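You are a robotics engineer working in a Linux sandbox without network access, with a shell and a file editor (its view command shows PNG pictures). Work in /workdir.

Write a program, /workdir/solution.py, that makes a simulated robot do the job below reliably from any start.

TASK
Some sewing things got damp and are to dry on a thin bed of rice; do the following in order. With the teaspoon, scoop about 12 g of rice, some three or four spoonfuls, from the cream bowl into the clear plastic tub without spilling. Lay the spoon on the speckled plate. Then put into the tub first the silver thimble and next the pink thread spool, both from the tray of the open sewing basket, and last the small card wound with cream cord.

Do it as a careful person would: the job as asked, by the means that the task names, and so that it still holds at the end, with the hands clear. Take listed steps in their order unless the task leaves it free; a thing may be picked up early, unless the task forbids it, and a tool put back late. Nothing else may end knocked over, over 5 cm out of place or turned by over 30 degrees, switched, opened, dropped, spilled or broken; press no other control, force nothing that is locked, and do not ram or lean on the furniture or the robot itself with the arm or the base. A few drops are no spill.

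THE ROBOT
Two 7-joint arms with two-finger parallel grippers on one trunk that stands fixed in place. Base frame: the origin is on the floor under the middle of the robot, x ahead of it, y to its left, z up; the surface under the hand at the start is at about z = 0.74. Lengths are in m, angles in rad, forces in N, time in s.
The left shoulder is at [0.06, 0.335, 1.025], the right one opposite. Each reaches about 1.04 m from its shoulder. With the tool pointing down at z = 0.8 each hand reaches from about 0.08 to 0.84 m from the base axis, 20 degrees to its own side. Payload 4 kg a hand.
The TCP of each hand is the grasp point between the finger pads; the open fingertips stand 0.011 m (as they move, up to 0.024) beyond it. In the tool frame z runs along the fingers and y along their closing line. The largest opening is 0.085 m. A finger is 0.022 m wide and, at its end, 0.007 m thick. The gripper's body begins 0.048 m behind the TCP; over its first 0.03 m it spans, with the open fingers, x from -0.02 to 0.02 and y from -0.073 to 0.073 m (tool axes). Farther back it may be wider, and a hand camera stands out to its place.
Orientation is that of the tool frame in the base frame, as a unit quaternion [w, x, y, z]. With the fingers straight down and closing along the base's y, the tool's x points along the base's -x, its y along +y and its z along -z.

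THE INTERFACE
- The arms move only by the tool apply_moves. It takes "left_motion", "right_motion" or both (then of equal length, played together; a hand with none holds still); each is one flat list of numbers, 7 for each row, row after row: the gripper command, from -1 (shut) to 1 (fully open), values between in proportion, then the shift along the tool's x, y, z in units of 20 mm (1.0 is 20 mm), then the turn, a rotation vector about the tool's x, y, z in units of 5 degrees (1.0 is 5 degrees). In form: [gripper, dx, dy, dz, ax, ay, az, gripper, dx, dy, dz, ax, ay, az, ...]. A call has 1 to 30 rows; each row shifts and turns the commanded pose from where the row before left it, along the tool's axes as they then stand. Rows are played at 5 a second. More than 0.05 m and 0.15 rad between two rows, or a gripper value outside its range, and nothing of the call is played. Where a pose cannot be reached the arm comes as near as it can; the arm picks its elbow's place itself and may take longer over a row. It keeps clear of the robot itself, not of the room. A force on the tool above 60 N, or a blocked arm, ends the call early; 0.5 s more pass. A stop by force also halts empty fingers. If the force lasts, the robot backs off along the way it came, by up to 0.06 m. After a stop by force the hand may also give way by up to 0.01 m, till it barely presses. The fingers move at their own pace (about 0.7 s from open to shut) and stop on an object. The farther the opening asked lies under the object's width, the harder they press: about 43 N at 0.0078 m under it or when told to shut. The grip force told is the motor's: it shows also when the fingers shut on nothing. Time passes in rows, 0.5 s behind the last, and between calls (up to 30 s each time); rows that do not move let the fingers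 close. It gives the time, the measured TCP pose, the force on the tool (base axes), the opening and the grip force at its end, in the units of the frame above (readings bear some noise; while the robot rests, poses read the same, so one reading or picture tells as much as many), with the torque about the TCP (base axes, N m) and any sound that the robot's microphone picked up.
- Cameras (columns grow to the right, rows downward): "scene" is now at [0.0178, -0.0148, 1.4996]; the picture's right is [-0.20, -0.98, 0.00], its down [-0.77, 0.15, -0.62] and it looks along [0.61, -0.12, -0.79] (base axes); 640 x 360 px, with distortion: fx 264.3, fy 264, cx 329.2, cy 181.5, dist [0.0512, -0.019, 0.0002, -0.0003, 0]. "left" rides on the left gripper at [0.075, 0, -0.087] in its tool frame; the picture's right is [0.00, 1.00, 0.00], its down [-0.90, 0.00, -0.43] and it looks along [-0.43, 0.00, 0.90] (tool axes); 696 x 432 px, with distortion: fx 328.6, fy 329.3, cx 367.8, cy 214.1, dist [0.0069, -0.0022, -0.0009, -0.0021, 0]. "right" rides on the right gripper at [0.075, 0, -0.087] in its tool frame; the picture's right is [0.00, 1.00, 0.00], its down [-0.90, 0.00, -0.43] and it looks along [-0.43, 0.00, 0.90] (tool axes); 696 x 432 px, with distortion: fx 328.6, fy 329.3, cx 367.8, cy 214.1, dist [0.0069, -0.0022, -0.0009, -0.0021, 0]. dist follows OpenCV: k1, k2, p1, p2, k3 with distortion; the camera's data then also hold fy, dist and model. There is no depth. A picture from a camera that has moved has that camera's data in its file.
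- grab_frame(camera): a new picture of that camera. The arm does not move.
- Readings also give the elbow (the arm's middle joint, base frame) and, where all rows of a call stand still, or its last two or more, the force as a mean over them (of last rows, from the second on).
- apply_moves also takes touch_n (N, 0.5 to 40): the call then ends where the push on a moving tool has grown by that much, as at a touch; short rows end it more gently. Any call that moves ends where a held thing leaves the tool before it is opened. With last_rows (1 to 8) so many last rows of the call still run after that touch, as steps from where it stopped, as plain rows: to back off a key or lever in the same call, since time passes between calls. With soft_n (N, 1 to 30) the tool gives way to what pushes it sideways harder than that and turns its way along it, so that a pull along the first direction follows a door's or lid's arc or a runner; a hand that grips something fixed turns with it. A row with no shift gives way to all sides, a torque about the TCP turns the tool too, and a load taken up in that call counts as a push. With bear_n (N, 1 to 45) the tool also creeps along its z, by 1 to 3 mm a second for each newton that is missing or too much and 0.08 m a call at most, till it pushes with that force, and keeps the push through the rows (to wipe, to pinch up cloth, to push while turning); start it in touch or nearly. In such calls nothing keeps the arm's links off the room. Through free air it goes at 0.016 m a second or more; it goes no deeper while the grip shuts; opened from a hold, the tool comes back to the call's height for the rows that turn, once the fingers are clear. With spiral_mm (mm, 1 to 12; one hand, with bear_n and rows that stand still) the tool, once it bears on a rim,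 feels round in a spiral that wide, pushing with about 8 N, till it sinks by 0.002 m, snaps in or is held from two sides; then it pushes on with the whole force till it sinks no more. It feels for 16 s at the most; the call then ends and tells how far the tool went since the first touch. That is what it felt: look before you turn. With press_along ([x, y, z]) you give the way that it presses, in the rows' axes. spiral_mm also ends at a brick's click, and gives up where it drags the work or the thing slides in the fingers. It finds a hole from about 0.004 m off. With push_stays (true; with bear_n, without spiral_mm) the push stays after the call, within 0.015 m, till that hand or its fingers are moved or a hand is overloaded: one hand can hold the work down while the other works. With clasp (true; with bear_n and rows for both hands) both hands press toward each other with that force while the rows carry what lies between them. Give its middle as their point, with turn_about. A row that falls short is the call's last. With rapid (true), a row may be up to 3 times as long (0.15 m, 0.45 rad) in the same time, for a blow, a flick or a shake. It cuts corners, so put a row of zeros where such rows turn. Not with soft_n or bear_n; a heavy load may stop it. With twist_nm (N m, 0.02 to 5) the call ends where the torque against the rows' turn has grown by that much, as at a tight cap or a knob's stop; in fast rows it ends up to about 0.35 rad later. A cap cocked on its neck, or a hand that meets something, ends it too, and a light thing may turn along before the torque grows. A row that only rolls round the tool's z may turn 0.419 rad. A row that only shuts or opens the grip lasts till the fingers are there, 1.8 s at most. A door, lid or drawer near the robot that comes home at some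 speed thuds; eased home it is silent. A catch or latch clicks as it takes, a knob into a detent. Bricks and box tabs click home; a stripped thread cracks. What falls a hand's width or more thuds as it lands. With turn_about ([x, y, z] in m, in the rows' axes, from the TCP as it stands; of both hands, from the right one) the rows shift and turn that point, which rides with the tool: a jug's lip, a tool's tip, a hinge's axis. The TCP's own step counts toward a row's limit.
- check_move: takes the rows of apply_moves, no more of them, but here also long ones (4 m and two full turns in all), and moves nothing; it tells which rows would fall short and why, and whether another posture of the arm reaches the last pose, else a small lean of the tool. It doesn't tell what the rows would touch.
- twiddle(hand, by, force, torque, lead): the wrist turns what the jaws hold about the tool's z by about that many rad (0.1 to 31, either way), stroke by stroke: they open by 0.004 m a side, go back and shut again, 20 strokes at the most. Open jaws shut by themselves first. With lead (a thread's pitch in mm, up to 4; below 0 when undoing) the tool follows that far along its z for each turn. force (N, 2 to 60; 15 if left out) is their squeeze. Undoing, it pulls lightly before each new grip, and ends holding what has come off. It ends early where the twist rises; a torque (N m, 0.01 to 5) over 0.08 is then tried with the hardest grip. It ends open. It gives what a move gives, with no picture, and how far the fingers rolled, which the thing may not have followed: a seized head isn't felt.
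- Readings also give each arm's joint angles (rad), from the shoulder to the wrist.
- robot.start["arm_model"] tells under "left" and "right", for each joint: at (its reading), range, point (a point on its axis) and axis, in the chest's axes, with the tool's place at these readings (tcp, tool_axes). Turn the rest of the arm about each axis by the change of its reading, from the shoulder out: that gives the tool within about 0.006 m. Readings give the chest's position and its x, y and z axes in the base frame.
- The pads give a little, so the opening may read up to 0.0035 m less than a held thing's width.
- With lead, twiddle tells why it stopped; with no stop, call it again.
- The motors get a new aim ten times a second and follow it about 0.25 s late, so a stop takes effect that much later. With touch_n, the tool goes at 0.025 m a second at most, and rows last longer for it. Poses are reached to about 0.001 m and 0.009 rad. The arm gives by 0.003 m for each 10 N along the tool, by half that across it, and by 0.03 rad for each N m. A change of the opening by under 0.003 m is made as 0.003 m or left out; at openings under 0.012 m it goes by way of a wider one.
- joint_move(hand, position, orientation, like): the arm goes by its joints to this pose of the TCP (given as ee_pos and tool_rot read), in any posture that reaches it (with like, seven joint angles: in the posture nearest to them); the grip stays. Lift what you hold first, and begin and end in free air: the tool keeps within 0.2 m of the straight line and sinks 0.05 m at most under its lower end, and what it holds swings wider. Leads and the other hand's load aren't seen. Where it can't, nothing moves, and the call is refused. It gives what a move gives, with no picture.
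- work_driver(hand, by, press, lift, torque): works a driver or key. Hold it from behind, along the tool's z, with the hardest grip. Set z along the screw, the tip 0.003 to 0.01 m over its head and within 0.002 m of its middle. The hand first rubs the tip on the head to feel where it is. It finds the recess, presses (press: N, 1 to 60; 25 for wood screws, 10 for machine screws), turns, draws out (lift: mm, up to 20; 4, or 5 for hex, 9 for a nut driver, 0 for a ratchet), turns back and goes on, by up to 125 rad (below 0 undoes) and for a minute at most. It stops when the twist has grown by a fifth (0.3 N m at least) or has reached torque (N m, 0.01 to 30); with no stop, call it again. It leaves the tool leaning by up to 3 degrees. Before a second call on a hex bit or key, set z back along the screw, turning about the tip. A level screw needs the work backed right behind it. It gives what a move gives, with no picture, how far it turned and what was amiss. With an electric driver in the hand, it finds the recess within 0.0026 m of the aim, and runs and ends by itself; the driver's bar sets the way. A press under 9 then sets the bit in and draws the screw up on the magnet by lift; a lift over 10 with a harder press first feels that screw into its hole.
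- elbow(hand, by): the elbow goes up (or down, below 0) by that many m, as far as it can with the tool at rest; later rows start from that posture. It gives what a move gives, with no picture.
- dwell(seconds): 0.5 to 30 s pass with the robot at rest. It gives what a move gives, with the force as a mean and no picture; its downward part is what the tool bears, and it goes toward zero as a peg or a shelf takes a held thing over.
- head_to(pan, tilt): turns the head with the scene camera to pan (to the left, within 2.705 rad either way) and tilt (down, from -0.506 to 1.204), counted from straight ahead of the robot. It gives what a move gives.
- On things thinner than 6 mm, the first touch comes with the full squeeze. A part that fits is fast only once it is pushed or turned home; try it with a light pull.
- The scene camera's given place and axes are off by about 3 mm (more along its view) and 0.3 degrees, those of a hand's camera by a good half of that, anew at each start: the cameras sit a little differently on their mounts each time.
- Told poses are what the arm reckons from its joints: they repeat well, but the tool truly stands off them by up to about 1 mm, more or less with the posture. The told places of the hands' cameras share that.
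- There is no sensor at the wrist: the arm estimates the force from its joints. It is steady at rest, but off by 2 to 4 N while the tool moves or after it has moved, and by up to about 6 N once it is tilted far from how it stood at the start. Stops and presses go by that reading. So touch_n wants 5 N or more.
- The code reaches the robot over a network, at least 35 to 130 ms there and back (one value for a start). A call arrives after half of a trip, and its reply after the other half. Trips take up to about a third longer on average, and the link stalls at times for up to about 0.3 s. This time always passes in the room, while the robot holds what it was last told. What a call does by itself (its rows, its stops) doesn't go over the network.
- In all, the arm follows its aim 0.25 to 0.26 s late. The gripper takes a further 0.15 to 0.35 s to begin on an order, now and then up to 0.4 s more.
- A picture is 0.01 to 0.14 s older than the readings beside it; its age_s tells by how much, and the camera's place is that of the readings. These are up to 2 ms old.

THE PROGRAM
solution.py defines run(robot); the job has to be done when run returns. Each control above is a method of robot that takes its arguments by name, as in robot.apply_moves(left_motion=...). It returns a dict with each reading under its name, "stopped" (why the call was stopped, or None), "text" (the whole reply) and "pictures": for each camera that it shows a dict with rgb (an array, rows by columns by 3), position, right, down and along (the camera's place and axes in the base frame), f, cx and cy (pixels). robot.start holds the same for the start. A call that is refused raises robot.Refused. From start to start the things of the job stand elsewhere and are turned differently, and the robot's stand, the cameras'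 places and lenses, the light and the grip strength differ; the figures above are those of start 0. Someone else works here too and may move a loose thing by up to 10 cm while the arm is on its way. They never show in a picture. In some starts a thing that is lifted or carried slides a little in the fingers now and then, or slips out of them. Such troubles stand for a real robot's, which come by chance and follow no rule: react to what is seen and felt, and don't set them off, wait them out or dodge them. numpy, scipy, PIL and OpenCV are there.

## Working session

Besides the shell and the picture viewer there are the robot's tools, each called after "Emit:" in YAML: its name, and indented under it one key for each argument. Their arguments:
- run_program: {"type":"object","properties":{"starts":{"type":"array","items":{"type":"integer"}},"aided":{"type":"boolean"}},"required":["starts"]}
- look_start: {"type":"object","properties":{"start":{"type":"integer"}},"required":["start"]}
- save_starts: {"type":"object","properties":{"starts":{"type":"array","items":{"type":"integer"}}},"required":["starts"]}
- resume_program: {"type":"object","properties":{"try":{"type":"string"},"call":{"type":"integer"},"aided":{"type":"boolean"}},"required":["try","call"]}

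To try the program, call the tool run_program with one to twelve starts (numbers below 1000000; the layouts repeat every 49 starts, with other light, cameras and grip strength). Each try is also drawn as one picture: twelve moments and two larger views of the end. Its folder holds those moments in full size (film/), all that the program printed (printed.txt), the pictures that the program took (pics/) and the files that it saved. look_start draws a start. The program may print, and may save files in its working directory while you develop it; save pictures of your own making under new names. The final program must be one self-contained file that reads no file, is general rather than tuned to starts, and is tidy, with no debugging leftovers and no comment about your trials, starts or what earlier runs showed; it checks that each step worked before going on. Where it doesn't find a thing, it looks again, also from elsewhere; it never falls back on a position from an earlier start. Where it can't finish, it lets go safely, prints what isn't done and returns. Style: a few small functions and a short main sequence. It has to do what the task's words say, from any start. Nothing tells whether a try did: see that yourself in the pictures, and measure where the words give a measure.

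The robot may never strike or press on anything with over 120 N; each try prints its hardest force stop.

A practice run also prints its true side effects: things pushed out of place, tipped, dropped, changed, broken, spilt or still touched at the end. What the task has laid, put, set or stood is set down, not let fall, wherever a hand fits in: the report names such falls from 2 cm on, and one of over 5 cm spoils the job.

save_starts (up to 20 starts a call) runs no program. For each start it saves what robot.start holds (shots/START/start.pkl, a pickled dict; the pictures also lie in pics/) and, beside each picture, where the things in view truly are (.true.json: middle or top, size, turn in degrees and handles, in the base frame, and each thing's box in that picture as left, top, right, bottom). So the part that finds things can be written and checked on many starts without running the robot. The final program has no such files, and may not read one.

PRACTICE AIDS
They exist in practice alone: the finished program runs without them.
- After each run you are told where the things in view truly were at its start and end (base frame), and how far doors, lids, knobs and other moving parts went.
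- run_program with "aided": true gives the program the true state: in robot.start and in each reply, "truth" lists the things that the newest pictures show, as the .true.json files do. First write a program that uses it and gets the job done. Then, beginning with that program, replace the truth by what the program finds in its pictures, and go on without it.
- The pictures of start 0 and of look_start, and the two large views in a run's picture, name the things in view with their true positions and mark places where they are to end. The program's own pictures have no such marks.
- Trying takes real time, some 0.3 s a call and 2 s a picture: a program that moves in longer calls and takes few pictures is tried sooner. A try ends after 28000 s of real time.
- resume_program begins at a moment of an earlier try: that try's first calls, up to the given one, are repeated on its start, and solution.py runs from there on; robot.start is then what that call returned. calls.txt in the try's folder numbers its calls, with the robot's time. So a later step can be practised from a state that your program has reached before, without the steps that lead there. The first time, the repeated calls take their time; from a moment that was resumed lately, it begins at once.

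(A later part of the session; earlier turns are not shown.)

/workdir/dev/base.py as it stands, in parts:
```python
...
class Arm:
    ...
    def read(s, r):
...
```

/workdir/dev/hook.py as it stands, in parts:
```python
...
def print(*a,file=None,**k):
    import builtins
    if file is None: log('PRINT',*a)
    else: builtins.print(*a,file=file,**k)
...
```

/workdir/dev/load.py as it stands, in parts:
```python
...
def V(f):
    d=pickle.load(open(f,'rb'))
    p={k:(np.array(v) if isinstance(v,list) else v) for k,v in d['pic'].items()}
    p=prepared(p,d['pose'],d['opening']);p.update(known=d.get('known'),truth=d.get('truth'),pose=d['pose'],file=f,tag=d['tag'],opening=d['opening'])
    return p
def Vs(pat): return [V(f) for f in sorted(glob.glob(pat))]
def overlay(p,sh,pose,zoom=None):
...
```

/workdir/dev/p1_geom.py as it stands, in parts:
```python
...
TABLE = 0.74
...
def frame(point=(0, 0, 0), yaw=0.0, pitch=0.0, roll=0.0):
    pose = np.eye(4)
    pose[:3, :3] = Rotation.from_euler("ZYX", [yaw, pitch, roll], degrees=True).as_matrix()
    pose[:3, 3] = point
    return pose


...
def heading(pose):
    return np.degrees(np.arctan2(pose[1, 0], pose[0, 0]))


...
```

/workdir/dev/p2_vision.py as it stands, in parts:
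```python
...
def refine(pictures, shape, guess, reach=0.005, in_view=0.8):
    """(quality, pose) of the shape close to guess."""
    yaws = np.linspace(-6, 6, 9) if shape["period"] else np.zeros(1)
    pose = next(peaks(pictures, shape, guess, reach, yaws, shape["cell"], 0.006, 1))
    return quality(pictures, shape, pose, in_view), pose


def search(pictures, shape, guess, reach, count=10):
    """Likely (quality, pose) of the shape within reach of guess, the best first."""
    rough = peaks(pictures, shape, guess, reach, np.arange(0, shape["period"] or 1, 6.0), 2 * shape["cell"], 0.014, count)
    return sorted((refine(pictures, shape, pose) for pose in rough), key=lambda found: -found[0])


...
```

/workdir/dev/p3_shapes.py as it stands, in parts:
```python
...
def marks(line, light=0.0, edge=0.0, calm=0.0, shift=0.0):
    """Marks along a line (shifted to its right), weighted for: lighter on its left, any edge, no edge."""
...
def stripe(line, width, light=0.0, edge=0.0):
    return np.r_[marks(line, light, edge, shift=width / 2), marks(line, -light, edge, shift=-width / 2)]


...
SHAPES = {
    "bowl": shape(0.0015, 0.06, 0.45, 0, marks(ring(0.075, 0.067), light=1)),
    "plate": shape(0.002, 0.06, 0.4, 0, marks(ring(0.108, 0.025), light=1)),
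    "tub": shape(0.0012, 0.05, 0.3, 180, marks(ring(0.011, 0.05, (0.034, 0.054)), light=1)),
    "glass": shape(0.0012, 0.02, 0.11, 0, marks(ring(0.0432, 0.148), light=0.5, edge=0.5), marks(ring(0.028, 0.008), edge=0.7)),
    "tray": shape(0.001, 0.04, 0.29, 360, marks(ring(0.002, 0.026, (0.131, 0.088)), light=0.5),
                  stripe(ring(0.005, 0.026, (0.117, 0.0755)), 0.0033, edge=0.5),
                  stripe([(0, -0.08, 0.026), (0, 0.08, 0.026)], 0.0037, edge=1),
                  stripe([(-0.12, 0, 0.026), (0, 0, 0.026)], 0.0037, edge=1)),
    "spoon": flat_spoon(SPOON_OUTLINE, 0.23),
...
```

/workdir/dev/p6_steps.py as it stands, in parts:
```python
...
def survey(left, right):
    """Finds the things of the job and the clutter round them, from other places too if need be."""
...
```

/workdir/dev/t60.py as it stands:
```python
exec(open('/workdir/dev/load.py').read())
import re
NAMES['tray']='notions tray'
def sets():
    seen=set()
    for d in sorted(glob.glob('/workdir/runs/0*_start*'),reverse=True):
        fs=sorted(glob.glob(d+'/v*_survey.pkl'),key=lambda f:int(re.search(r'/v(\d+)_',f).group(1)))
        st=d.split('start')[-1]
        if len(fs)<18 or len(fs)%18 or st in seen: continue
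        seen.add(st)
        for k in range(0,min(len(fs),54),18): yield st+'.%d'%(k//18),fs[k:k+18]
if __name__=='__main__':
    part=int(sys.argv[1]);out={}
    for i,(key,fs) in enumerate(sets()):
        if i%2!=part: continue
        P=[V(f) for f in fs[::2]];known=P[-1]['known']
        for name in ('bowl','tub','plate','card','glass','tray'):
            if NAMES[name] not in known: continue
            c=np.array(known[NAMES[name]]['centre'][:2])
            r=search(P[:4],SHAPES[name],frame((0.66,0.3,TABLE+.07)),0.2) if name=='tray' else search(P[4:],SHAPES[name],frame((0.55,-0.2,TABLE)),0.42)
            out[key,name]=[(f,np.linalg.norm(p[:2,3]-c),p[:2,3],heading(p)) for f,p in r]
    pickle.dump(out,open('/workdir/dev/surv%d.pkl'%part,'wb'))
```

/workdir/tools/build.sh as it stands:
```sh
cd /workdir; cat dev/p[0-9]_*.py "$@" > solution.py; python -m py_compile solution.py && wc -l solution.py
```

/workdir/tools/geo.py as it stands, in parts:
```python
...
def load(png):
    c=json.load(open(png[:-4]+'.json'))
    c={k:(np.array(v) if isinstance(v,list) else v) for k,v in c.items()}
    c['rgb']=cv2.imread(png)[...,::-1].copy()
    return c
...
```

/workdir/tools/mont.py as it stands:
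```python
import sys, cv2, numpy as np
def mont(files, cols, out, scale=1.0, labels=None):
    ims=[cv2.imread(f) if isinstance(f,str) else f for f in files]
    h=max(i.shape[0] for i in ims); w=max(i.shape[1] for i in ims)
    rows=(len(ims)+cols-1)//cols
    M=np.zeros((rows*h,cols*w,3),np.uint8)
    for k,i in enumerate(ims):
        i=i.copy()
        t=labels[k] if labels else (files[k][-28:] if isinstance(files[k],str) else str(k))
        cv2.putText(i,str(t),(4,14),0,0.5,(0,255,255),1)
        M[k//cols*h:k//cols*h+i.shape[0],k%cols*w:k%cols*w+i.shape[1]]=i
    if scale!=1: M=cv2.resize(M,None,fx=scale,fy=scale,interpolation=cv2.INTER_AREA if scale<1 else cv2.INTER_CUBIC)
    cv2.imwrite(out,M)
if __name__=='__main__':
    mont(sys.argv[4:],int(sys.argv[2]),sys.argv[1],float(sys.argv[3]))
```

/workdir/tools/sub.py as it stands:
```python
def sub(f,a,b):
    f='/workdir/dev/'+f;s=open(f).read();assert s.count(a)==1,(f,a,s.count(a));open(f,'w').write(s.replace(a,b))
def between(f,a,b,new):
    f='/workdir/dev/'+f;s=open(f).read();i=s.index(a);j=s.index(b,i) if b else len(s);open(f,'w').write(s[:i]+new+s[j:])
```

```bash
cd /workdir && python - <<'E'
import pickle,numpy as np
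o={**pickle.load(open('/workdir/dev/surv0.pkl','rb')),**pickle.load(open('/workdir/dev/surv1.pkl','rb'))}
rows=[]
for (k,n),r in o.items():
    if n!='tray': continue
    t=max([x[0] for x in r if x[1]<.012 and abs(x[3])<10],default=-1);f=max([x[0] for x in r if x[1]<.012 and abs(x[3])>170],default=-1);rows.append((round(t-f,2),k,round(t,2),round(f,2)))
print(sorted(rows)[:10],np.median([r[0] for r in rows]))
E
cat > dev/t65.py <<'E'
exec(open('/workdir/dev/load.py').read())
P=Vs('runs/035_start57/v0[0246]_survey.pkl')
r=search(P,SHAPES['tray'],frame((0.66,0.3,TABLE+.07)),0.2)
for f,p in r[:4]: print(round(f,2),p[:2,3],heading(p))
mont([overlay(P[i],SHAPES['tray'],p,400) for f,p in r[:2] for i in (1,2,3)],3,'/workdir/view/s.png',1)
E
OMP_NUM_THREADS=1 python dev/t65.py
```

```text
[(-0.04, '57.1', 0.28, 0.32), (0.05, '41.0', 0.55, 0.49), (0.05, '57.2', 0.35, 0.3), (0.06, '22.0', 0.53, 0.47), (0.06, '55.0', 0.55, 0.5), (0.07, '32.0', 0.51, 0.44), (0.07, '35.0', 0.58, 0.51), (0.08, '28.0', 0.62, 0.54), (0.09, '23.0', 0.66, 0.57), (0.09, '43.0', 0.65, 0.55)] 0.1
0.46 [0.744 0.365] 180.0
0.44 [0.744 0.367] 0.0
0.25 [0.7385 0.377 ] 3.3992620090017956e-16
0.16 [0.751 0.367] 0.0
```

View /workdir/view/s.png

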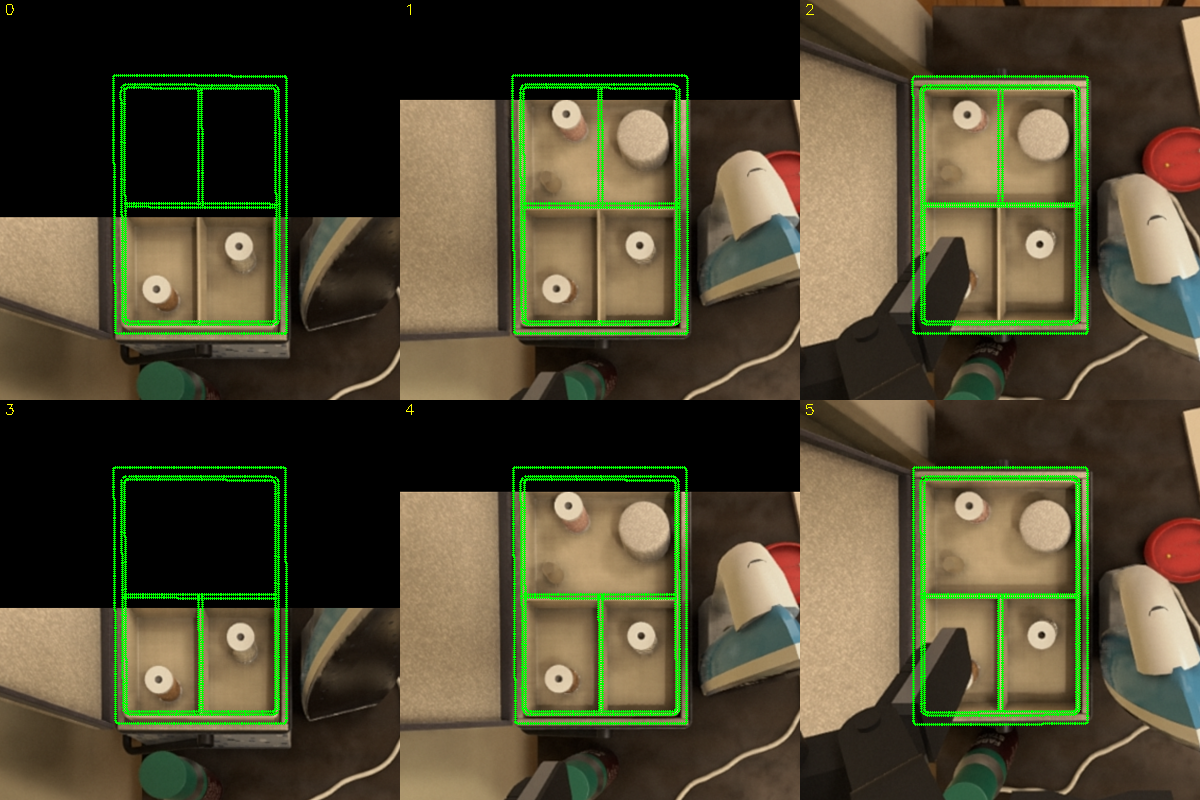

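```bash
cd /workdir && python - <<'E'
exec(open('/workdir/tools/sub.py').read())
sub('p3_shapes.py','''                  stripe([(-0.12, 0, 0.026), (0, 0, 0.026)], 0.0037, edge=1)),''','''                  stripe([(-0.12, 0, 0.026), (0, 0, 0.026)], 0.0037, edge=1),
                  *[marks([(0.01, y, 0.026), (0.11, y, 0.026)], calm=1.5) for y in (-0.002, 0.002)]),''')
E
cat > dev/t66.py <<'E'
exec(open('/workdir/dev/t60.py').read().split("if __name__")[0])
S=dict(sets());S['57n']=sorted(glob.glob('/workdir/runs/035_start57/v*survey.pkl'))
rows=[]
for k in list(S)[int(sys.argv[1])::2]:
    P=[V(f) for f in S[k][:8:2]];c=np.array(V(S[k][7])['known']['notions tray']['centre'][:2])
    t,f=[refine(P,SHAPES['tray'],frame((*c,TABLE+.07),y),.006)[0] for y in (0,180)]
    rows.append((round(t-f,2),k,round(t,2),round(f,2)))
print(sorted(rows)[:5],sorted(r[2] for r in rows)[:5])
E
export OMP_NUM_THREADS=1; (python dev/t66.py 0 & python dev/t66.py 1; wait)
```

```text
[(0.06, '57.2', 0.34, 0.28), (0.09, '57.0', 0.42, 0.33), (0.14, '22.0', 0.51, 0.37), (0.19, '28.0', 0.6, 0.41), (0.21, '24.0', 0.6, 0.4)] [0.34, 0.42, 0.51, 0.52, 0.55]
[(0.05, '57.1', 0.27, 0.22), (0.07, '57n', 0.43, 0.36), (0.15, '55.0', 0.53, 0.39), (0.15, '56.0', 0.51, 0.37), (0.2, '41.0', 0.53, 0.33)] [0.27, 0.43, 0.48, 0.5, 0.51]
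```

```bash
cd /workdir && sed -i 's/(0.11, y, 0.026)\], calm=1.5)/(0.11, y, 0.026)], calm=2.5)/; s/"tray": shape(0.001, 0.04, 0.29,/"tray": shape(0.001, 0.04, 0.28,/' dev/p3_shapes.py && export OMP_NUM_THREADS=1; (python dev/t66.py 0 & python dev/t66.py 1; wait); sh tools/build.sh dev/hook.py
```

```text
[(0.08, '57.2', 0.32, 0.25), (0.13, '57.0', 0.41, 0.28), (0.2, '22.0', 0.5, 0.3), (0.27, '30.0', 0.54, 0.27), (0.28, '24.0', 0.59, 0.31)] [0.32, 0.41, 0.5, 0.51, 0.54]
[(0.09, '57.1', 0.26, 0.17), (0.11, '57n', 0.42, 0.31), (0.18, '56.0', 0.5, 0.32), (0.21, '55.0', 0.52, 0.31), (0.22, '35.0', 0.56, 0.33)] [0.26, 0.42, 0.47, 0.49, 0.49]
1092 solution.py
```

Emit:
run_program:
  starts: [58,60,61,62,63,64,65,66,67,68,70,71]
  aided: true

```text
start 58: the program ran to its end; ended at 368 s after 251 calls; force stops 0; side effects: none; picture: runs/036_start58/film.png
truly, at the start (base frame, m): teaspoon middle [0.289, -0.041, 0.747], turned -77.0 degrees; cereal bowl middle [0.59, -0.2, 0.774], turned 90.0 degrees; notions tub middle [0.77, -0.18, 0.765], turned 90.0 degrees; plate middle [0.359, -0.496, 0.753], turned 175.0 degrees; thimble middle [0.725, 0.375, 0.82], turned 90.0 degrees; thread spool middle [0.785, 0.35, 0.825], turned 90.0 degrees; card of piping cord middle [0.495, 0.018, 0.755], turned 79.0 degrees; drinking glass middle [0.405, -0.178, 0.814], turned 90.0 degrees; steam iron middle [0.66, 0.169, 0.863], turned -81.0 degrees; starch can cap middle [0.498, 0.342, 0.864], turned 100.0 degrees; thread spool middle [0.65, 0.275, 0.825], turned 90.0 degrees; starch can middle [0.498, 0.342, 0.803], turned 100.0 degrees; steam iron cord middle [0.428, 0.272, 0.749]; thread spool middle [0.605, 0.362, 0.825], turned 90.0 degrees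; notions tray middle [0.69, 0.319, 0.821], turned 90.0 degrees
truly, at the end (base frame, m): teaspoon middle [0.36, -0.496, 0.754], turned -120.0 degrees; cereal bowl middle [0.59, -0.2, 0.774], turned 90.0 degrees; notions tub middle [0.768, -0.176, 0.765], turned 91.0 degrees; plate middle [0.359, -0.496, 0.753], turned 175.0 degrees; thimble middle [0.745, -0.142, 0.756], turned -177.0 degrees; thread spool middle [0.79, -0.141, 0.761], turned 71.0 degrees; card of piping cord middle [0.771, -0.192, 0.763], turned 0.0 degrees; sewing basket lid middle [0.69, 0.461, 0.914], turned to 108.0 degrees (shut 0.0, open 108.0); starch can cap middle [0.498, 0.342, 0.864], turned 100.0 degrees; thread spool middle [0.605, 0.362, 0.825], turned 90.0 degrees; thread spool middle [0.65, 0.275, 0.825], turned 90.0 degrees; notions tray middle [0.69, 0.319, 0.821], turned 90.0 degrees; drinking glass middle [0.405, -0.178, 0.814], turned 90.0 degrees; starch can middle [0.498, 0.342, 0.803], turned 100.0 degrees; steam iron middle [0.66, 0.169, 0.863], turned -81.0 degrees; elastic roll middle [0.765, 0.272, 0.824], turned 90.0 degrees
truly, parts that move: sewing basket lid turns from 0 (shut) to 108 (open) degrees: 108 at the start, 108 to 108 on the way, 108 at the end; steam iron heat dial turns from 0 (shut) to 270 (open) degrees: 0 at the start, 0 to 0 on the way, 0 at the end; basket handle turns from -116 (shut) to 116 (open) degrees: 116 at the start, 116 to 116 on the way, 116 at the end

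start 60: the program ran to its end; ended at 390 s after 272 calls; force stops 0; side effects: none; picture: runs/036_start60/film.png
truly, at the start (base frame, m): teaspoon middle [0.33, -0.006, 0.747], turned 61.0 degrees; cereal bowl middle [0.59, -0.2, 0.774], turned 90.0 degrees; notions tub middle [0.77, -0.18, 0.765], turned 90.0 degrees; plate middle [0.357, -0.445, 0.753], turned 106.0 degrees; thimble middle [0.725, 0.375, 0.82], turned 90.0 degrees; thread spool middle [0.785, 0.35, 0.825], turned 90.0 degrees; card of piping cord middle [0.516, -0.046, 0.755], turned -142.0 degrees; steam iron middle [0.66, 0.169, 0.863], turned -81.0 degrees; starch can cap middle [0.498, 0.342, 0.864], turned 100.0 degrees; thread spool middle [0.65, 0.275, 0.825], turned 90.0 degrees; drinking glass middle [0.405, -0.178, 0.814], turned 90.0 degrees; starch can middle [0.498, 0.342, 0.803], turned 100.0 degrees; thread spool middle [0.605, 0.362, 0.825], turned 90.0 degrees; notions tray middle [0.69, 0.319, 0.821], turned 90.0 degrees; steam iron cord middle [0.428, 0.272, 0.749]; elastic roll middle [0.765, 0.272, 0.824], turned 90.0 degrees
truly, at the end (base frame, m): teaspoon middle [0.357, -0.445, 0.754], turned -120.0 degrees; cereal bowl middle [0.59, -0.2, 0.774], turned 90.0 degrees; notions tub middle [0.77, -0.174, 0.765], turned 92.0 degrees; plate middle [0.357, -0.445, 0.753], turned 106.0 degrees; thimble middle [0.747, -0.136, 0.758], turned -179.0 degrees; thread spool middle [0.794, -0.141, 0.761], turned 75.0 degrees; card of piping cord middle [0.77, -0.189, 0.764], turned -2.0 degrees; sewing basket lid middle [0.69, 0.461, 0.914], turned to 108.0 degrees (shut 0.0, open 108.0); starch can cap middle [0.498, 0.342, 0.864], turned 100.0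 degrees; thread spool middle [0.605, 0.362, 0.825], turned 90.0 degrees; thread spool middle [0.65, 0.275, 0.825], turned 90.0 degrees; notions tray middle [0.69, 0.319, 0.821], turned 90.0 degrees; drinking glass middle [0.405, -0.178, 0.814], turned 90.0 degrees; starch can middle [0.498, 0.342, 0.803], turned 100.0 degrees; steam iron middle [0.66, 0.169, 0.863], turned -81.0 degrees; elastic roll middle [0.765, 0.272, 0.824], turned 90.0 degrees
truly, parts that move: sewing basket lid turns from 0 (shut) to 108 (open) degrees: 108 at the start, 108 to 108 on the way, 108 at the end; steam iron heat dial turns from 0 (shut) to 270 (open) degrees: 0 at the start, 0 to 0 on the way, 0 at the end; basket handle turns from -116 (shut) to 116 (open) degrees: 116 at the start, 116 to 116 on the way, 116 at the end

start 61: the program ran to its end; ended at 432 s after 331 calls; force stops 0; side effects: none; picture: runs/036_start61/film.png
truly, at the start (base frame, m): teaspoon middle [0.456, -0.004, 0.747], turned -143.0 degrees; cereal bowl middle [0.64, -0.2, 0.774], turned 90.0 degrees; notions tub middle [0.82, -0.18, 0.765], turned 90.0 degrees; plate middle [0.403, -0.437, 0.753], turned 94.0 degrees; thimble middle [0.775, 0.375, 0.82], turned 90.0 degrees; thread spool middle [0.835, 0.35, 0.825], turned 90.0 degrees; card of piping cord middle [0.6, 0.028, 0.755], turned 110.0 degrees; starch can cap middle [0.548, 0.342, 0.864], turned 100.0 degrees; drinking glass middle [0.455, -0.178, 0.814], turned 90.0 degrees; steam iron middle [0.71, 0.168, 0.863], turned -81.0 degrees; starch can middle [0.548, 0.342, 0.803], turned 100.0 degrees; steam iron cord middle [0.478, 0.272, 0.749]; thread spool middle [0.7, 0.275, 0.825], turned 90.0 degrees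; thread spool middle [0.655, 0.362, 0.825], turned 90.0 degrees; notions tray middle [0.74, 0.319, 0.821], turned 90.0 degrees; steam iron plug middle [0.38, 0.507, 0.875], turned 0.0 degrees
truly, at the end (base frame, m): teaspoon middle [0.402, -0.435, 0.755], turned -90.0 degrees; cereal bowl middle [0.64, -0.2, 0.774], turned 90.0 degrees; notions tub middle [0.816, -0.176, 0.765], turned 87.0 degrees; plate middle [0.403, -0.437, 0.753], turned 94.0 degrees; thread spool middle [0.838, -0.145, 0.761], turned 64.0 degrees; card of piping cord middle [0.811, -0.193, 0.764], turned -4.0 degrees; starch can cap middle [0.548, 0.342, 0.864], turned 100.0 degrees; sewing basket lid middle [0.74, 0.46, 0.914], turned to 108.0 degrees (shut 0.0, open 108.0); thread spool middle [0.655, 0.362, 0.825], turned 90.0 degrees; drinking glass middle [0.455, -0.178, 0.814], turned 90.0 degrees; thread spool middle [0.7, 0.275, 0.825], turned 90.0 degrees; starch can middle [0.548, 0.342, 0.803], turned 100.0 degrees; notions tray middle [0.74, 0.319, 0.821], turned 90.0 degrees; steam iron middle [0.71, 0.168, 0.863], turned -81.0 degrees; steam iron plug middle [0.38, 0.507, 0.875], turned 0.0 degrees; sewing basket middle [0.74, 0.319, 0.784], turned 90.0 degrees
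truly, parts that move: sewing basket lid turns from 0 (shut) to 108 (open) degrees: 108 at the start, 108 to 108 on the way, 108 at the end; steam iron heat dial turns from 0 (shut) to 270 (open) degrees: 0 at the start, 0 to 0 on the way, 0 at the end; basket handle turns from -116 (shut) to 116 (open) degrees: 116 at the start, 116 to 116 on the way, 116 at the end

start 62: the program ran to its end; ended at 405 s after 297 calls; force stops 0; side effects: none; picture: runs/036_start62/film.png
truly, at the start (base frame, m): teaspoon middle [0.303, -0.075, 0.747], turned 62.0 degrees; cereal bowl middle [0.59, -0.15, 0.774], turned 90.0 degrees; notions tub middle [0.77, -0.13, 0.765], turned 90.0 degrees; plate middle [0.382, -0.485, 0.753], turned 12.0 degrees; thread spool middle [0.785, 0.4, 0.825], turned 90.0 degrees; card of piping cord middle [0.483, 0.052, 0.755], turned -97.0 degrees; starch can cap middle [0.498, 0.392, 0.864], turned 100.0 degrees; steam iron middle [0.66, 0.219, 0.863], turned -81.0 degrees; drinking glass middle [0.405, -0.128, 0.814], turned 90.0 degrees; thread spool middle [0.65, 0.325, 0.825], turned 90.0 degrees; starch can middle [0.498, 0.392, 0.803], turned 100.0 degrees; thread spool middle [0.605, 0.412, 0.825], turned 90.0 degrees; steam iron cord middle [0.428, 0.322, 0.749]; notions tray middle [0.69, 0.369, 0.821], turned 90.0 degrees; sewing basket middle [0.69, 0.369, 0.784], turned 90.0 degrees; elastic roll middle [0.765, 0.322, 0.824], turned 90.0 degrees
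truly, at the end (base frame, m): teaspoon middle [0.381, -0.484, 0.754], turned -91.0 degrees; cereal bowl middle [0.59, -0.15, 0.774], turned 90.0 degrees; notions tub middle [0.766, -0.128, 0.765], turned 93.0 degrees; plate middle [0.382, -0.485, 0.753], turned 12.0 degrees; thimble middle [0.745, -0.092, 0.758], turned 179.0 degrees; thread spool middle [0.783, -0.095, 0.76], turned 74.0 degrees; card of piping cord middle [0.765, -0.144, 0.764], turned -178.0 degrees; starch can cap middle [0.498, 0.392, 0.864], turned 100.0 degrees; sewing basket lid middle [0.69, 0.511, 0.914], turned to 108.0 degrees (shut 0.0, open 108.0); thread spool middle [0.65, 0.325, 0.825], turned 90.0 degrees; thread spool middle [0.605, 0.412, 0.825], turned 90.0 degrees; steam iron middle [0.66, 0.219, 0.863], turned -81.0 degrees; notions tray middle [0.69, 0.369, 0.821], turned 90.0 degrees; elastic roll middle [0.765, 0.322, 0.824], turned 90.0 degrees; starch can middle [0.498, 0.392, 0.803], turned 100.0 degrees; drinking glass middle [0.405, -0.128, 0.814], turned 90.0 degrees
truly, parts that move: sewing basket lid turns from 0 (shut) to 108 (open) degrees: 108 at the start, 108 to 108 on the way, 108 at the end; steam iron heat dial turns from 0 (shut) to 270 (open) degrees: 0 at the start, 0 to 0 on the way, 0 at the end; basket handle turns from -116 (shut) to 116 (open) degrees: 116 at the start, 116 to 116 on the way, 116 at the end

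start 63: the program ran to its end; ended at 385 s after 270 calls; force stops 0; side effects: none; picture: runs/036_start63/film.png
truly, at the start (base frame, m): teaspoon middle [0.372, -0.033, 0.747], turned -151.0 degrees; cereal bowl middle [0.59, -0.2, 0.774], turned 90.0 degrees; notions tub middle [0.77, -0.18, 0.765], turned 90.0 degrees; plate middle [0.38, -0.428, 0.753], turned -3.0 degrees; thread spool middle [0.785, 0.35, 0.825], turned 90.0 degrees; card of piping cord middle [0.505, -0.004, 0.755], turned -7.0 degrees; drinking glass middle [0.405, -0.178, 0.814], turned 90.0 degrees; starch can cap middle [0.498, 0.342, 0.864], turned 100.0 degrees; steam iron middle [0.66, 0.169, 0.863], turned -81.0 degrees; starch can middle [0.498, 0.342, 0.803], turned 100.0 degrees; steam iron cord middle [0.428, 0.272, 0.749]; thread spool middle [0.65, 0.275, 0.825], turned 90.0 degrees; thread spool middle [0.605, 0.362, 0.825], turned 90.0 degrees; steam iron plug middle [0.33, 0.507, 0.875], turned 0.0 degrees; notions tray middle [0.69, 0.319, 0.821], turned 90.0 degrees; sewing basket lid middle [0.69, 0.461, 0.914], turned to 108.0 degrees (shut 0.0, open 108.0)
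truly, at the end (base frame, m): teaspoon middle [0.38, -0.426, 0.754], turned -91.0 degrees; cereal bowl middle [0.59, -0.2, 0.774], turned 90.0 degrees; notions tub middle [0.767, -0.178, 0.765], turned 93.0 degrees; plate middle [0.38, -0.428, 0.753], turned -3.0 degrees; thimble middle [0.745, -0.14, 0.757], turned -174.0 degrees; thread spool middle [0.786, -0.145, 0.761], turned 173.0 degrees; card of piping cord middle [0.764, -0.195, 0.763], turned 3.0 degrees; sewing basket lid middle [0.69, 0.461, 0.914], turned to 108.0 degrees (shut 0.0, open 108.0); starch can cap middle [0.498, 0.342, 0.864], turned 100.0 degrees; thread spool middle [0.605, 0.362, 0.825], turned 90.0 degrees; thread spool middle [0.65, 0.275, 0.825], turned 90.0 degrees; notions tray middle [0.69, 0.319, 0.821], turned 90.0 degrees; drinking glass middle [0.405, -0.178, 0.814], turned 90.0 degrees; starch can middle [0.498, 0.342, 0.803], turned 100.0 degrees; steam iron middle [0.66, 0.169, 0.863], turned -81.0 degrees; elastic roll middle [0.765, 0.272, 0.824], turned 90.0 degrees
truly, parts that move: sewing basket lid turns from 0 (shut) to 108 (open) degrees: 108 at the start, 108 to 108 on the way, 108 at the end; steam iron heat dial turns from 0 (shut) to 270 (open) degrees: 0 at the start, 0 to 0 on the way, 0 at the end; basket handle turns from -116 (shut) to 116 (open) degrees: 116 at the start, 116 to 116 on the way, 116 at the end

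start 64: the program ran to its end; ended at 418 s after 309 calls; force stops 0; side effects: none; picture: runs/036_start64/film.png
truly, at the start (base frame, m): teaspoon middle [0.3, -0.023, 0.747], turned -165.0 degrees; cereal bowl middle [0.54, -0.15, 0.774], turned 90.0 degrees; notions tub middle [0.72, -0.13, 0.765], turned 90.0 degrees; plate middle [0.301, -0.427, 0.753], turned 101.0 degrees; thimble middle [0.675, 0.425, 0.82], turned 90.0 degrees; thread spool middle [0.735, 0.4, 0.825], turned 90.0 degrees; card of piping cord middle [0.425, 0.084, 0.755], turned 62.0 degrees; steam iron middle [0.61, 0.219, 0.863], turned -81.0 degrees; starch can cap middle [0.448, 0.392, 0.864], turned 100.0 degrees; thread spool middle [0.6, 0.325, 0.825], turned 90.0 degrees; drinking glass middle [0.355, -0.128, 0.814], turned 90.0 degrees; thread spool middle [0.555, 0.412, 0.825], turned 90.0 degrees; notions tray middle [0.64, 0.369, 0.821], turned 90.0 degrees; starch can middle [0.448, 0.392, 0.803], turned 100.0 degrees; elastic roll middle [0.715, 0.322, 0.824], turned 90.0 degrees; sewing pin middle [0.689, 0.152, 0.763], turned -86.0 degrees
truly, at the end (base frame, m): teaspoon middle [0.302, -0.425, 0.754], turned 90.0 degrees; cereal bowl middle [0.54, -0.15, 0.774], turned 90.0 degrees; notions tub middle [0.715, -0.128, 0.765], turned 94.0 degrees; plate middle [0.301, -0.427, 0.753], turned 101.0 degrees; thimble middle [0.686, -0.092, 0.757], turned 142.0 degrees; thread spool middle [0.734, -0.094, 0.762], turned 72.0 degrees; card of piping cord middle [0.72, -0.143, 0.762], turned 7.0 degrees; sewing basket lid middle [0.64, 0.511, 0.914], turned to 108.0 degrees (shut 0.0, open 108.0); thread spool middle [0.6, 0.325, 0.825], turned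 90.0 degrees; starch can cap middle [0.448, 0.392, 0.864], turned 100.0 degrees; thread spool middle [0.555, 0.412, 0.825], turned 90.0 degrees; notions tray middle [0.64, 0.369, 0.821], turned 90.0 degrees; steam iron middle [0.61, 0.219, 0.863], turned -81.0 degrees; elastic roll middle [0.715, 0.322, 0.824], turned 90.0 degrees; sewing basket middle [0.64, 0.369, 0.784], turned 90.0 degrees; starch can middle [0.448, 0.392, 0.803], turned 100.0 degrees
truly, parts that move: sewing basket lid turns from 0 (shut) to 108 (open) degrees: 108 at the start, 108 to 108 on the way, 108 at the end; steam iron heat dial turns from 0 (shut) to 270 (open) degrees: 0 at the start, 0 to 0 on the way, 0 at the end; basket handle turns from -116 (shut) to 116 (open) degrees: 116 at the start, 116 to 116 on the way, 116 at the end

start 65: the program ran to its end; ended at 530 s after 369 calls; force stops 0; side effects: none; picture: runs/036_start65/film.png
truly, at the start (base frame, m): teaspoon middle [0.382, -0.063, 0.747], turned -40.0 degrees; cereal bowl middle [0.59, -0.2, 0.774], turned 90.0 degrees; notions tub middle [0.77, -0.18, 0.765], turned 90.0 degrees; plate middle [0.391, -0.482, 0.753], turned 40.0 degrees; thimble middle [0.725, 0.375, 0.82], turned 90.0 degrees; thread spool middle [0.785, 0.35, 0.825], turned 90.0 degrees; card of piping cord middle [0.43, 0.076, 0.755], turned 113.0 degrees; drinking glass middle [0.405, -0.178, 0.814], turned 90.0 degrees; steam iron middle [0.66, 0.169, 0.863], turned -81.0 degrees; starch can cap middle [0.498, 0.342, 0.864], turned 100.0 degrees; thread spool middle [0.65, 0.275, 0.825], turned 90.0 degrees; starch can middle [0.498, 0.342, 0.803], turned 100.0 degrees; steam iron cord middle [0.428, 0.272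, 0.749]; thread spool middle [0.605, 0.362, 0.825], turned 90.0 degrees; notions tray middle [0.69, 0.319, 0.821], turned 90.0 degrees
truly, at the end (base frame, m): teaspoon middle [0.389, -0.474, 0.757], turned -90.0 degrees; cereal bowl middle [0.59, -0.2, 0.774], turned 90.0 degrees; notions tub middle [0.768, -0.184, 0.765], turned 92.0 degrees; plate middle [0.391, -0.482, 0.753], turned 40.0 degrees; thimble middle [0.745, -0.151, 0.756], turned 142.0 degrees; thread spool middle [0.787, -0.151, 0.762], turned 69.0 degrees; card of piping cord middle [0.767, -0.199, 0.763], turned -179.0 degrees; sewing basket lid middle [0.69, 0.461, 0.914], turned to 108.0 degrees (shut 0.0, open 108.0); starch can cap middle [0.498, 0.342, 0.864], turned 100.0 degrees; thread spool middle [0.605, 0.362, 0.825], turned 90.0 degrees; thread spool middle [0.65, 0.275, 0.825], turned 90.0 degrees; notions tray middle [0.69, 0.319, 0.821], turned 90.0 degrees; drinking glass middle [0.405, -0.178, 0.814], turned 90.0 degrees; starch can middle [0.498, 0.342, 0.803], turned 100.0 degrees; steam iron middle [0.66, 0.169, 0.863], turned -81.0 degrees; elastic roll middle [0.765, 0.272, 0.824], turned 90.0 degrees
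truly, parts that move: sewing basket lid turns from 0 (shut) to 108 (open) degrees: 108 at the start, 108 to 108 on the way, 108 at the end; steam iron heat dial turns from 0 (shut) to 270 (open) degrees: 0 at the start, 0 to 0 on the way, 0 at the end; basket handle turns from -116 (shut) to 116 (open) degrees: 116 at the start, 116 to 116 on the way, 116 at the end

start 66: the program ran to its end; ended at 823 s after 611 calls; force stops 0; side effects: none; picture: runs/036_start66/film.png
truly, at the start (base frame, m): teaspoon middle [0.363, 0.03, 0.747], turned 16.0 degrees; cereal bowl middle [0.64, -0.2, 0.774], turned 90.0 degrees; notions tub middle [0.82, -0.18, 0.765], turned 90.0 degrees; plate middle [0.546, -0.557, 0.753], turned 167.0 degrees; thread spool middle [0.835, 0.35, 0.825], turned 90.0 degrees; card of piping cord middle [0.567, -0.062, 0.755], turned -142.0 degrees; drinking glass middle [0.455, -0.178, 0.814], turned 90.0 degrees; starch can cap middle [0.548, 0.342, 0.864], turned 100.0 degrees; steam iron middle [0.71, 0.169, 0.863], turned -81.0 degrees; steam iron cord middle [0.478, 0.272, 0.749]; starch can middle [0.548, 0.342, 0.803], turned 100.0 degrees; thread spool middle [0.7, 0.275, 0.825], turned 90.0 degrees; thread spool middle [0.655, 0.362, 0.825], turned 90.0 degrees; steam iron plug middle [0.38, 0.507, 0.875], turned 0.0 degrees; notions tray middle [0.74, 0.319, 0.821], turned 90.0 degrees
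truly, at the end (base frame, m): teaspoon middle [0.544, -0.559, 0.755], turned 60.0 degrees; cereal bowl middle [0.64, -0.2, 0.774], turned 90.0 degrees; notions tub middle [0.816, -0.169, 0.765], turned 91.0 degrees; plate middle [0.546, -0.557, 0.753], turned 167.0 degrees; thread spool middle [0.84, -0.152, 0.761], turned 71.0 degrees; card of piping cord middle [0.752, -0.35, 0.755], turned -1.0 degrees; starch can cap middle [0.548, 0.342, 0.864], turned 100.0 degrees; sewing basket lid middle [0.74, 0.461, 0.914], turned to 108.0 degrees (shut 0.0, open 108.0); thread spool middle [0.655, 0.362, 0.825], turned 90.0 degrees; drinking glass middle [0.455, -0.178, 0.814], turned 90.0 degrees; thread spool middle [0.7, 0.275, 0.825], turned 90.0 degrees; starch can middle [0.548, 0.342, 0.803], turned 100.0 degrees; notions tray middle [0.74, 0.319, 0.821], turned 90.0 degrees; steam iron middle [0.71, 0.169, 0.863], turned -81.0 degrees; steam iron plug middle [0.38, 0.507, 0.875], turned 0.0 degrees; sewing basket middle [0.74, 0.319, 0.784], turned 90.0 degrees
truly, parts that move: sewing basket lid turns from 0 (shut) to 108 (open) degrees: 108 at the start, 108 to 108 on the way, 108 at the end; steam iron heat dial turns from 0 (shut) to 270 (open) degrees: 0 at the start, 0 to 0 on the way, 0 at the end; basket handle turns from -116 (shut) to 116 (open) degrees: 116 at the start, 116 to 116 on the way, 116 at the end

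start 67: the program ran to its end; ended at 389 s after 273 calls; force stops 0; side effects: none; picture: runs/036_start67/film.png
truly, at the start (base frame, m): teaspoon middle [0.331, -0.106, 0.747], turned 179.0 degrees; cereal bowl middle [0.54, -0.2, 0.774], turned 90.0 degrees; notions tub middle [0.72, -0.18, 0.765], turned 90.0 degrees; plate middle [0.35, -0.483, 0.753], turned 167.0 degrees; thimble middle [0.675, 0.375, 0.82], turned 90.0 degrees; thread spool middle [0.735, 0.35, 0.825], turned 90.0 degrees; card of piping cord middle [0.418, -0.006, 0.755], turned 88.0 degrees; starch can cap middle [0.448, 0.342, 0.864], turned 100.0 degrees; drinking glass middle [0.355, -0.178, 0.814], turned 90.0 degrees; steam iron middle [0.61, 0.169, 0.863], turned -81.0 degrees; thread spool middle [0.6, 0.275, 0.825], turned 90.0 degrees; starch can middle [0.448, 0.342, 0.803], turned 100.0 degrees; thread spool middle [0.555, 0.362, 0.825], turned 90.0 degrees; steam iron cord middle [0.378, 0.272, 0.749]; notions tray middle [0.64, 0.319, 0.821], turned 90.0 degrees; sewing basket lid middle [0.64, 0.461, 0.914], turned to 108.0 degrees (shut 0.0, open 108.0)
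truly, at the end (base frame, m): teaspoon middle [0.353, -0.481, 0.755], turned -121.0 degrees; cereal bowl middle [0.54, -0.2, 0.774], turned 90.0 degrees; notions tub middle [0.714, -0.171, 0.765], turned 94.0 degrees; plate middle [0.35, -0.483, 0.753], turned 167.0 degrees; thimble middle [0.681, -0.126, 0.756], turned -174.0 degrees; thread spool middle [0.735, -0.136, 0.761], turned 91.0 degrees; card of piping cord middle [0.711, -0.189, 0.764], turned -177.0 degrees; sewing basket lid middle [0.64, 0.461, 0.914], turned to 108.0 degrees (shut 0.0, open 108.0); starch can cap middle [0.448, 0.342, 0.864], turned 100.0 degrees; thread spool middle [0.555, 0.362, 0.825], turned 90.0 degrees; thread spool middle [0.6, 0.275, 0.825], turned 90.0 degrees; notions tray middle [0.64, 0.319, 0.821], turned 90.0 degrees; elastic roll middle [0.715, 0.272, 0.824], turned 90.0 degrees; steam iron middle [0.61, 0.169, 0.863], turned -81.0 degrees; steam iron heat dial middle [0.613, 0.169, 0.828], turned to 0.0 degrees (shut 0.0, open 270.0); sewing basket middle [0.64, 0.319, 0.784], turned 90.0 degrees
truly, parts that move: sewing basket lid turns from 0 (shut) to 108 (open) degrees: 108 at the start, 108 to 108 on the way, 108 at the end; steam iron heat dial turns from 0 (shut) to 270 (open) degrees: 0 at the start, 0 to 0 on the way, 0 at the end; basket handle turns from -116 (shut) to 116 (open) degrees: 116 at the start, 116 to 116 on the way, 116 at the end

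start 68: the program ran to its end; ended at 456 s after 308 calls; force stops 0; side effects: none; picture: runs/036_start68/film.png
truly, at the start (base frame, m): teaspoon middle [0.346, -0.066, 0.747], turned 171.0 degrees; cereal bowl middle [0.59, -0.2, 0.774], turned 90.0 degrees; notions tub middle [0.77, -0.18, 0.765], turned 90.0 degrees; plate middle [0.362, -0.525, 0.753], turned -24.0 degrees; thimble middle [0.725, 0.375, 0.82], turned 90.0 degrees; thread spool middle [0.785, 0.35, 0.825], turned 90.0 degrees; card of piping cord middle [0.519, 0.045, 0.755], turned 34.0 degrees; drinking glass middle [0.405, -0.178, 0.814], turned 90.0 degrees; starch can cap middle [0.498, 0.342, 0.864], turned 100.0 degrees; steam iron middle [0.66, 0.169, 0.863], turned -81.0 degrees; starch can middle [0.498, 0.342, 0.803], turned 100.0 degrees; thread spool middle [0.65, 0.275, 0.825], turned 90.0 degrees; steam iron cord middle [0.428, 0.272, 0.749]; thread spool middle [0.605, 0.362, 0.825], turned 90.0 degrees; notions tray middle [0.69, 0.319, 0.821], turned 90.0 degrees; steam iron plug middle [0.33, 0.507, 0.875], turned 0.0 degrees
truly, at the end (base frame, m): teaspoon middle [0.36, -0.528, 0.755], turned 30.0 degrees; cereal bowl middle [0.59, -0.2, 0.774], turned 90.0 degrees; notions tub middle [0.766, -0.176, 0.765], turned 93.0 degrees; plate middle [0.362, -0.525, 0.753], turned -24.0 degrees; thimble middle [0.741, -0.145, 0.757], turned -167.0 degrees; thread spool middle [0.789, -0.143, 0.761], turned 76.0 degrees; card of piping cord middle [0.767, -0.19, 0.765], turned 0.0 degrees; sewing basket lid middle [0.69, 0.461, 0.914], turned to 108.0 degrees (shut 0.0, open 108.0); starch can cap middle [0.498, 0.342, 0.864], turned 100.0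 degrees; thread spool middle [0.605, 0.362, 0.825], turned 90.0 degrees; thread spool middle [0.65, 0.275, 0.825], turned 90.0 degrees; notions tray middle [0.69, 0.319, 0.821], turned 90.0 degrees; drinking glass middle [0.405, -0.178, 0.814], turned 90.0 degrees; starch can middle [0.498, 0.342, 0.803], turned 100.0 degrees; steam iron middle [0.66, 0.169, 0.863], turned -81.0 degrees; elastic roll middle [0.765, 0.272, 0.824], turned 90.0 degrees
truly, parts that move: sewing basket lid turns from 0 (shut) to 108 (open) degrees: 108 at the start, 108 to 108 on the way, 108 at the end; steam iron heat dial turns from 0 (shut) to 270 (open) degrees: 0 at the start, 0 to 0 on the way, 0 at the end; basket handle turns from -116 (shut) to 116 (open) degrees: 116 at the start, 116 to 116 on the way, 116 at the end

start 70: the program ran to its end; ended at 372 s after 255 calls; force stops 0; side effects: none; picture: runs/036_start70/film.png
truly, at the start (base frame, m): teaspoon middle [0.317, -0.026, 0.747], turned -118.0 degrees; cereal bowl middle [0.59, -0.2, 0.774], turned 90.0 degrees; notions tub middle [0.77, -0.18, 0.765], turned 90.0 degrees; plate middle [0.36, -0.542, 0.753], turned 170.0 degrees; thread spool middle [0.785, 0.35, 0.825], turned 90.0 degrees; card of piping cord middle [0.514, -0.053, 0.755], turned -175.0 degrees; starch can cap middle [0.498, 0.342, 0.864], turned 100.0 degrees; steam iron middle [0.66, 0.169, 0.863], turned -81.0 degrees; drinking glass middle [0.405, -0.178, 0.814], turned 90.0 degrees; starch can middle [0.498, 0.342, 0.803], turned 100.0 degrees; steam iron cord middle [0.428, 0.272, 0.749]; thread spool middle [0.65, 0.275, 0.825], turned 90.0 degrees; thread spool middle [0.605, 0.362, 0.825], turned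 90.0 degrees; steam iron plug middle [0.33, 0.507, 0.875], turned 0.0 degrees; notions tray middle [0.69, 0.319, 0.821], turned 90.0 degrees; sewing basket lid middle [0.69, 0.461, 0.914], turned to 108.0 degrees (shut 0.0, open 108.0)
truly, at the end (base frame, m): teaspoon middle [0.364, -0.543, 0.754], turned 29.0 degrees; cereal bowl middle [0.59, -0.2, 0.774], turned 90.0 degrees; notions tub middle [0.768, -0.176, 0.765], turned 92.0 degrees; plate middle [0.36, -0.542, 0.753], turned 170.0 degrees; thimble middle [0.745, -0.14, 0.758], turned 176.0 degrees; thread spool middle [0.789, -0.142, 0.762], turned 72.0 degrees; card of piping cord middle [0.765, -0.193, 0.763], turned 180.0 degrees; sewing basket lid middle [0.69, 0.461, 0.914], turned to 108.0 degrees (shut 0.0, open 108.0); starch can cap middle [0.498, 0.342, 0.864], turned 100.0 degrees; thread spool middle [0.605, 0.362, 0.825], turned 90.0 degrees; thread spool middle [0.65, 0.275, 0.825], turned 90.0 degrees; notions tray middle [0.69, 0.319, 0.821], turned 90.0 degrees; drinking glass middle [0.405, -0.178, 0.814], turned 90.0 degrees; starch can middle [0.498, 0.342, 0.803], turned 100.0 degrees; steam iron middle [0.66, 0.169, 0.863], turned -81.0 degrees; elastic roll middle [0.765, 0.272, 0.824], turned 90.0 degrees
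truly, parts that move: sewing basket lid turns from 0 (shut) to 108 (open) degrees: 108 at the start, 108 to 108 on the way, 108 at the end; steam iron heat dial turns from 0 (shut) to 270 (open) degrees: 0 at the start, 0 to 0 on the way, 0 at the end; basket handle turns from -116 (shut) to 116 (open) degrees: 116 at the start, 116 to 116 on the way, 116 at the end

start 71: the program ran to its end; ended at 652 s after 444 calls; force stops 0; side effects: none; picture: runs/036_start71/film.png
truly, at the start (base frame, m): teaspoon middle [0.346, 0.074, 0.747], turned -11.0 degrees; cereal bowl middle [0.54, -0.15, 0.774], turned 90.0 degrees; notions tub middle [0.72, -0.13, 0.765], turned 90.0 degrees; plate middle [0.325, -0.465, 0.753], turned -96.0 degrees; thimble middle [0.675, 0.425, 0.82], turned 90.0 degrees; thread spool middle [0.735, 0.4, 0.825], turned 90.0 degrees; card of piping cord middle [0.5, 0.078, 0.755], turned 110.0 degrees; steam iron middle [0.61, 0.219, 0.863], turned -81.0 degrees; starch can cap middle [0.448, 0.392, 0.864], turned 100.0 degrees; drinking glass middle [0.355, -0.128, 0.814], turned 90.0 degrees; thread spool middle [0.6, 0.325, 0.825], turned 90.0 degrees; thread spool middle [0.555, 0.412, 0.825], turned 90.0 degrees; starch can middle [0.448, 0.392, 0.803], turned 100.0 degrees; notions tray middle [0.64, 0.369, 0.821], turned 90.0 degrees; elastic roll middle [0.715, 0.322, 0.824], turned 90.0 degrees; steam iron cord middle [0.378, 0.322, 0.749]
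truly, at the end (base frame, m): teaspoon middle [0.321, -0.461, 0.754], turned -131.0 degrees; cereal bowl middle [0.54, -0.15, 0.774], turned 90.0 degrees; notions tub middle [0.719, -0.123, 0.765], turned 91.0 degrees; plate middle [0.325, -0.465, 0.753], turned -96.0 degrees; thimble middle [0.696, -0.085, 0.757], turned 177.0 degrees; thread spool middle [0.737, -0.089, 0.761], turned 70.0 degrees; card of piping cord middle [0.718, -0.138, 0.763], turned 1.0 degrees; sewing basket lid middle [0.64, 0.511, 0.914], turned to 108.0 degrees (shut 0.0, open 108.0); thread spool middle [0.6, 0.325, 0.825], turned 90.0 degrees; starch can cap middle [0.448, 0.392, 0.864], turned 100.0 degrees; thread spool middle [0.555, 0.412, 0.825], turned 90.0 degrees; notions tray middle [0.64, 0.369, 0.821], turned 90.0 degrees; steam iron middle [0.61, 0.219, 0.863], turned -81.0 degrees; elastic roll middle [0.715, 0.322, 0.824], turned 90.0 degrees; sewing basket middle [0.64, 0.369, 0.784], turned 90.0 degrees; starch can middle [0.448, 0.392, 0.803], turned 100.0 degrees
truly, parts that move: sewing basket lid turns from 0 (shut) to 108 (open) degrees: 108 at the start, 108 to 108 on the way, 108 at the end; steam iron heat dial turns from 0 (shut) to 270 (open) degrees: 0 at the start, 0 to 0 on the way, 0 at the end; basket handle turns from -116 (shut) to 116 (open) degrees: 116 at the start, 116 to 116 on the way, 116 at the end
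```

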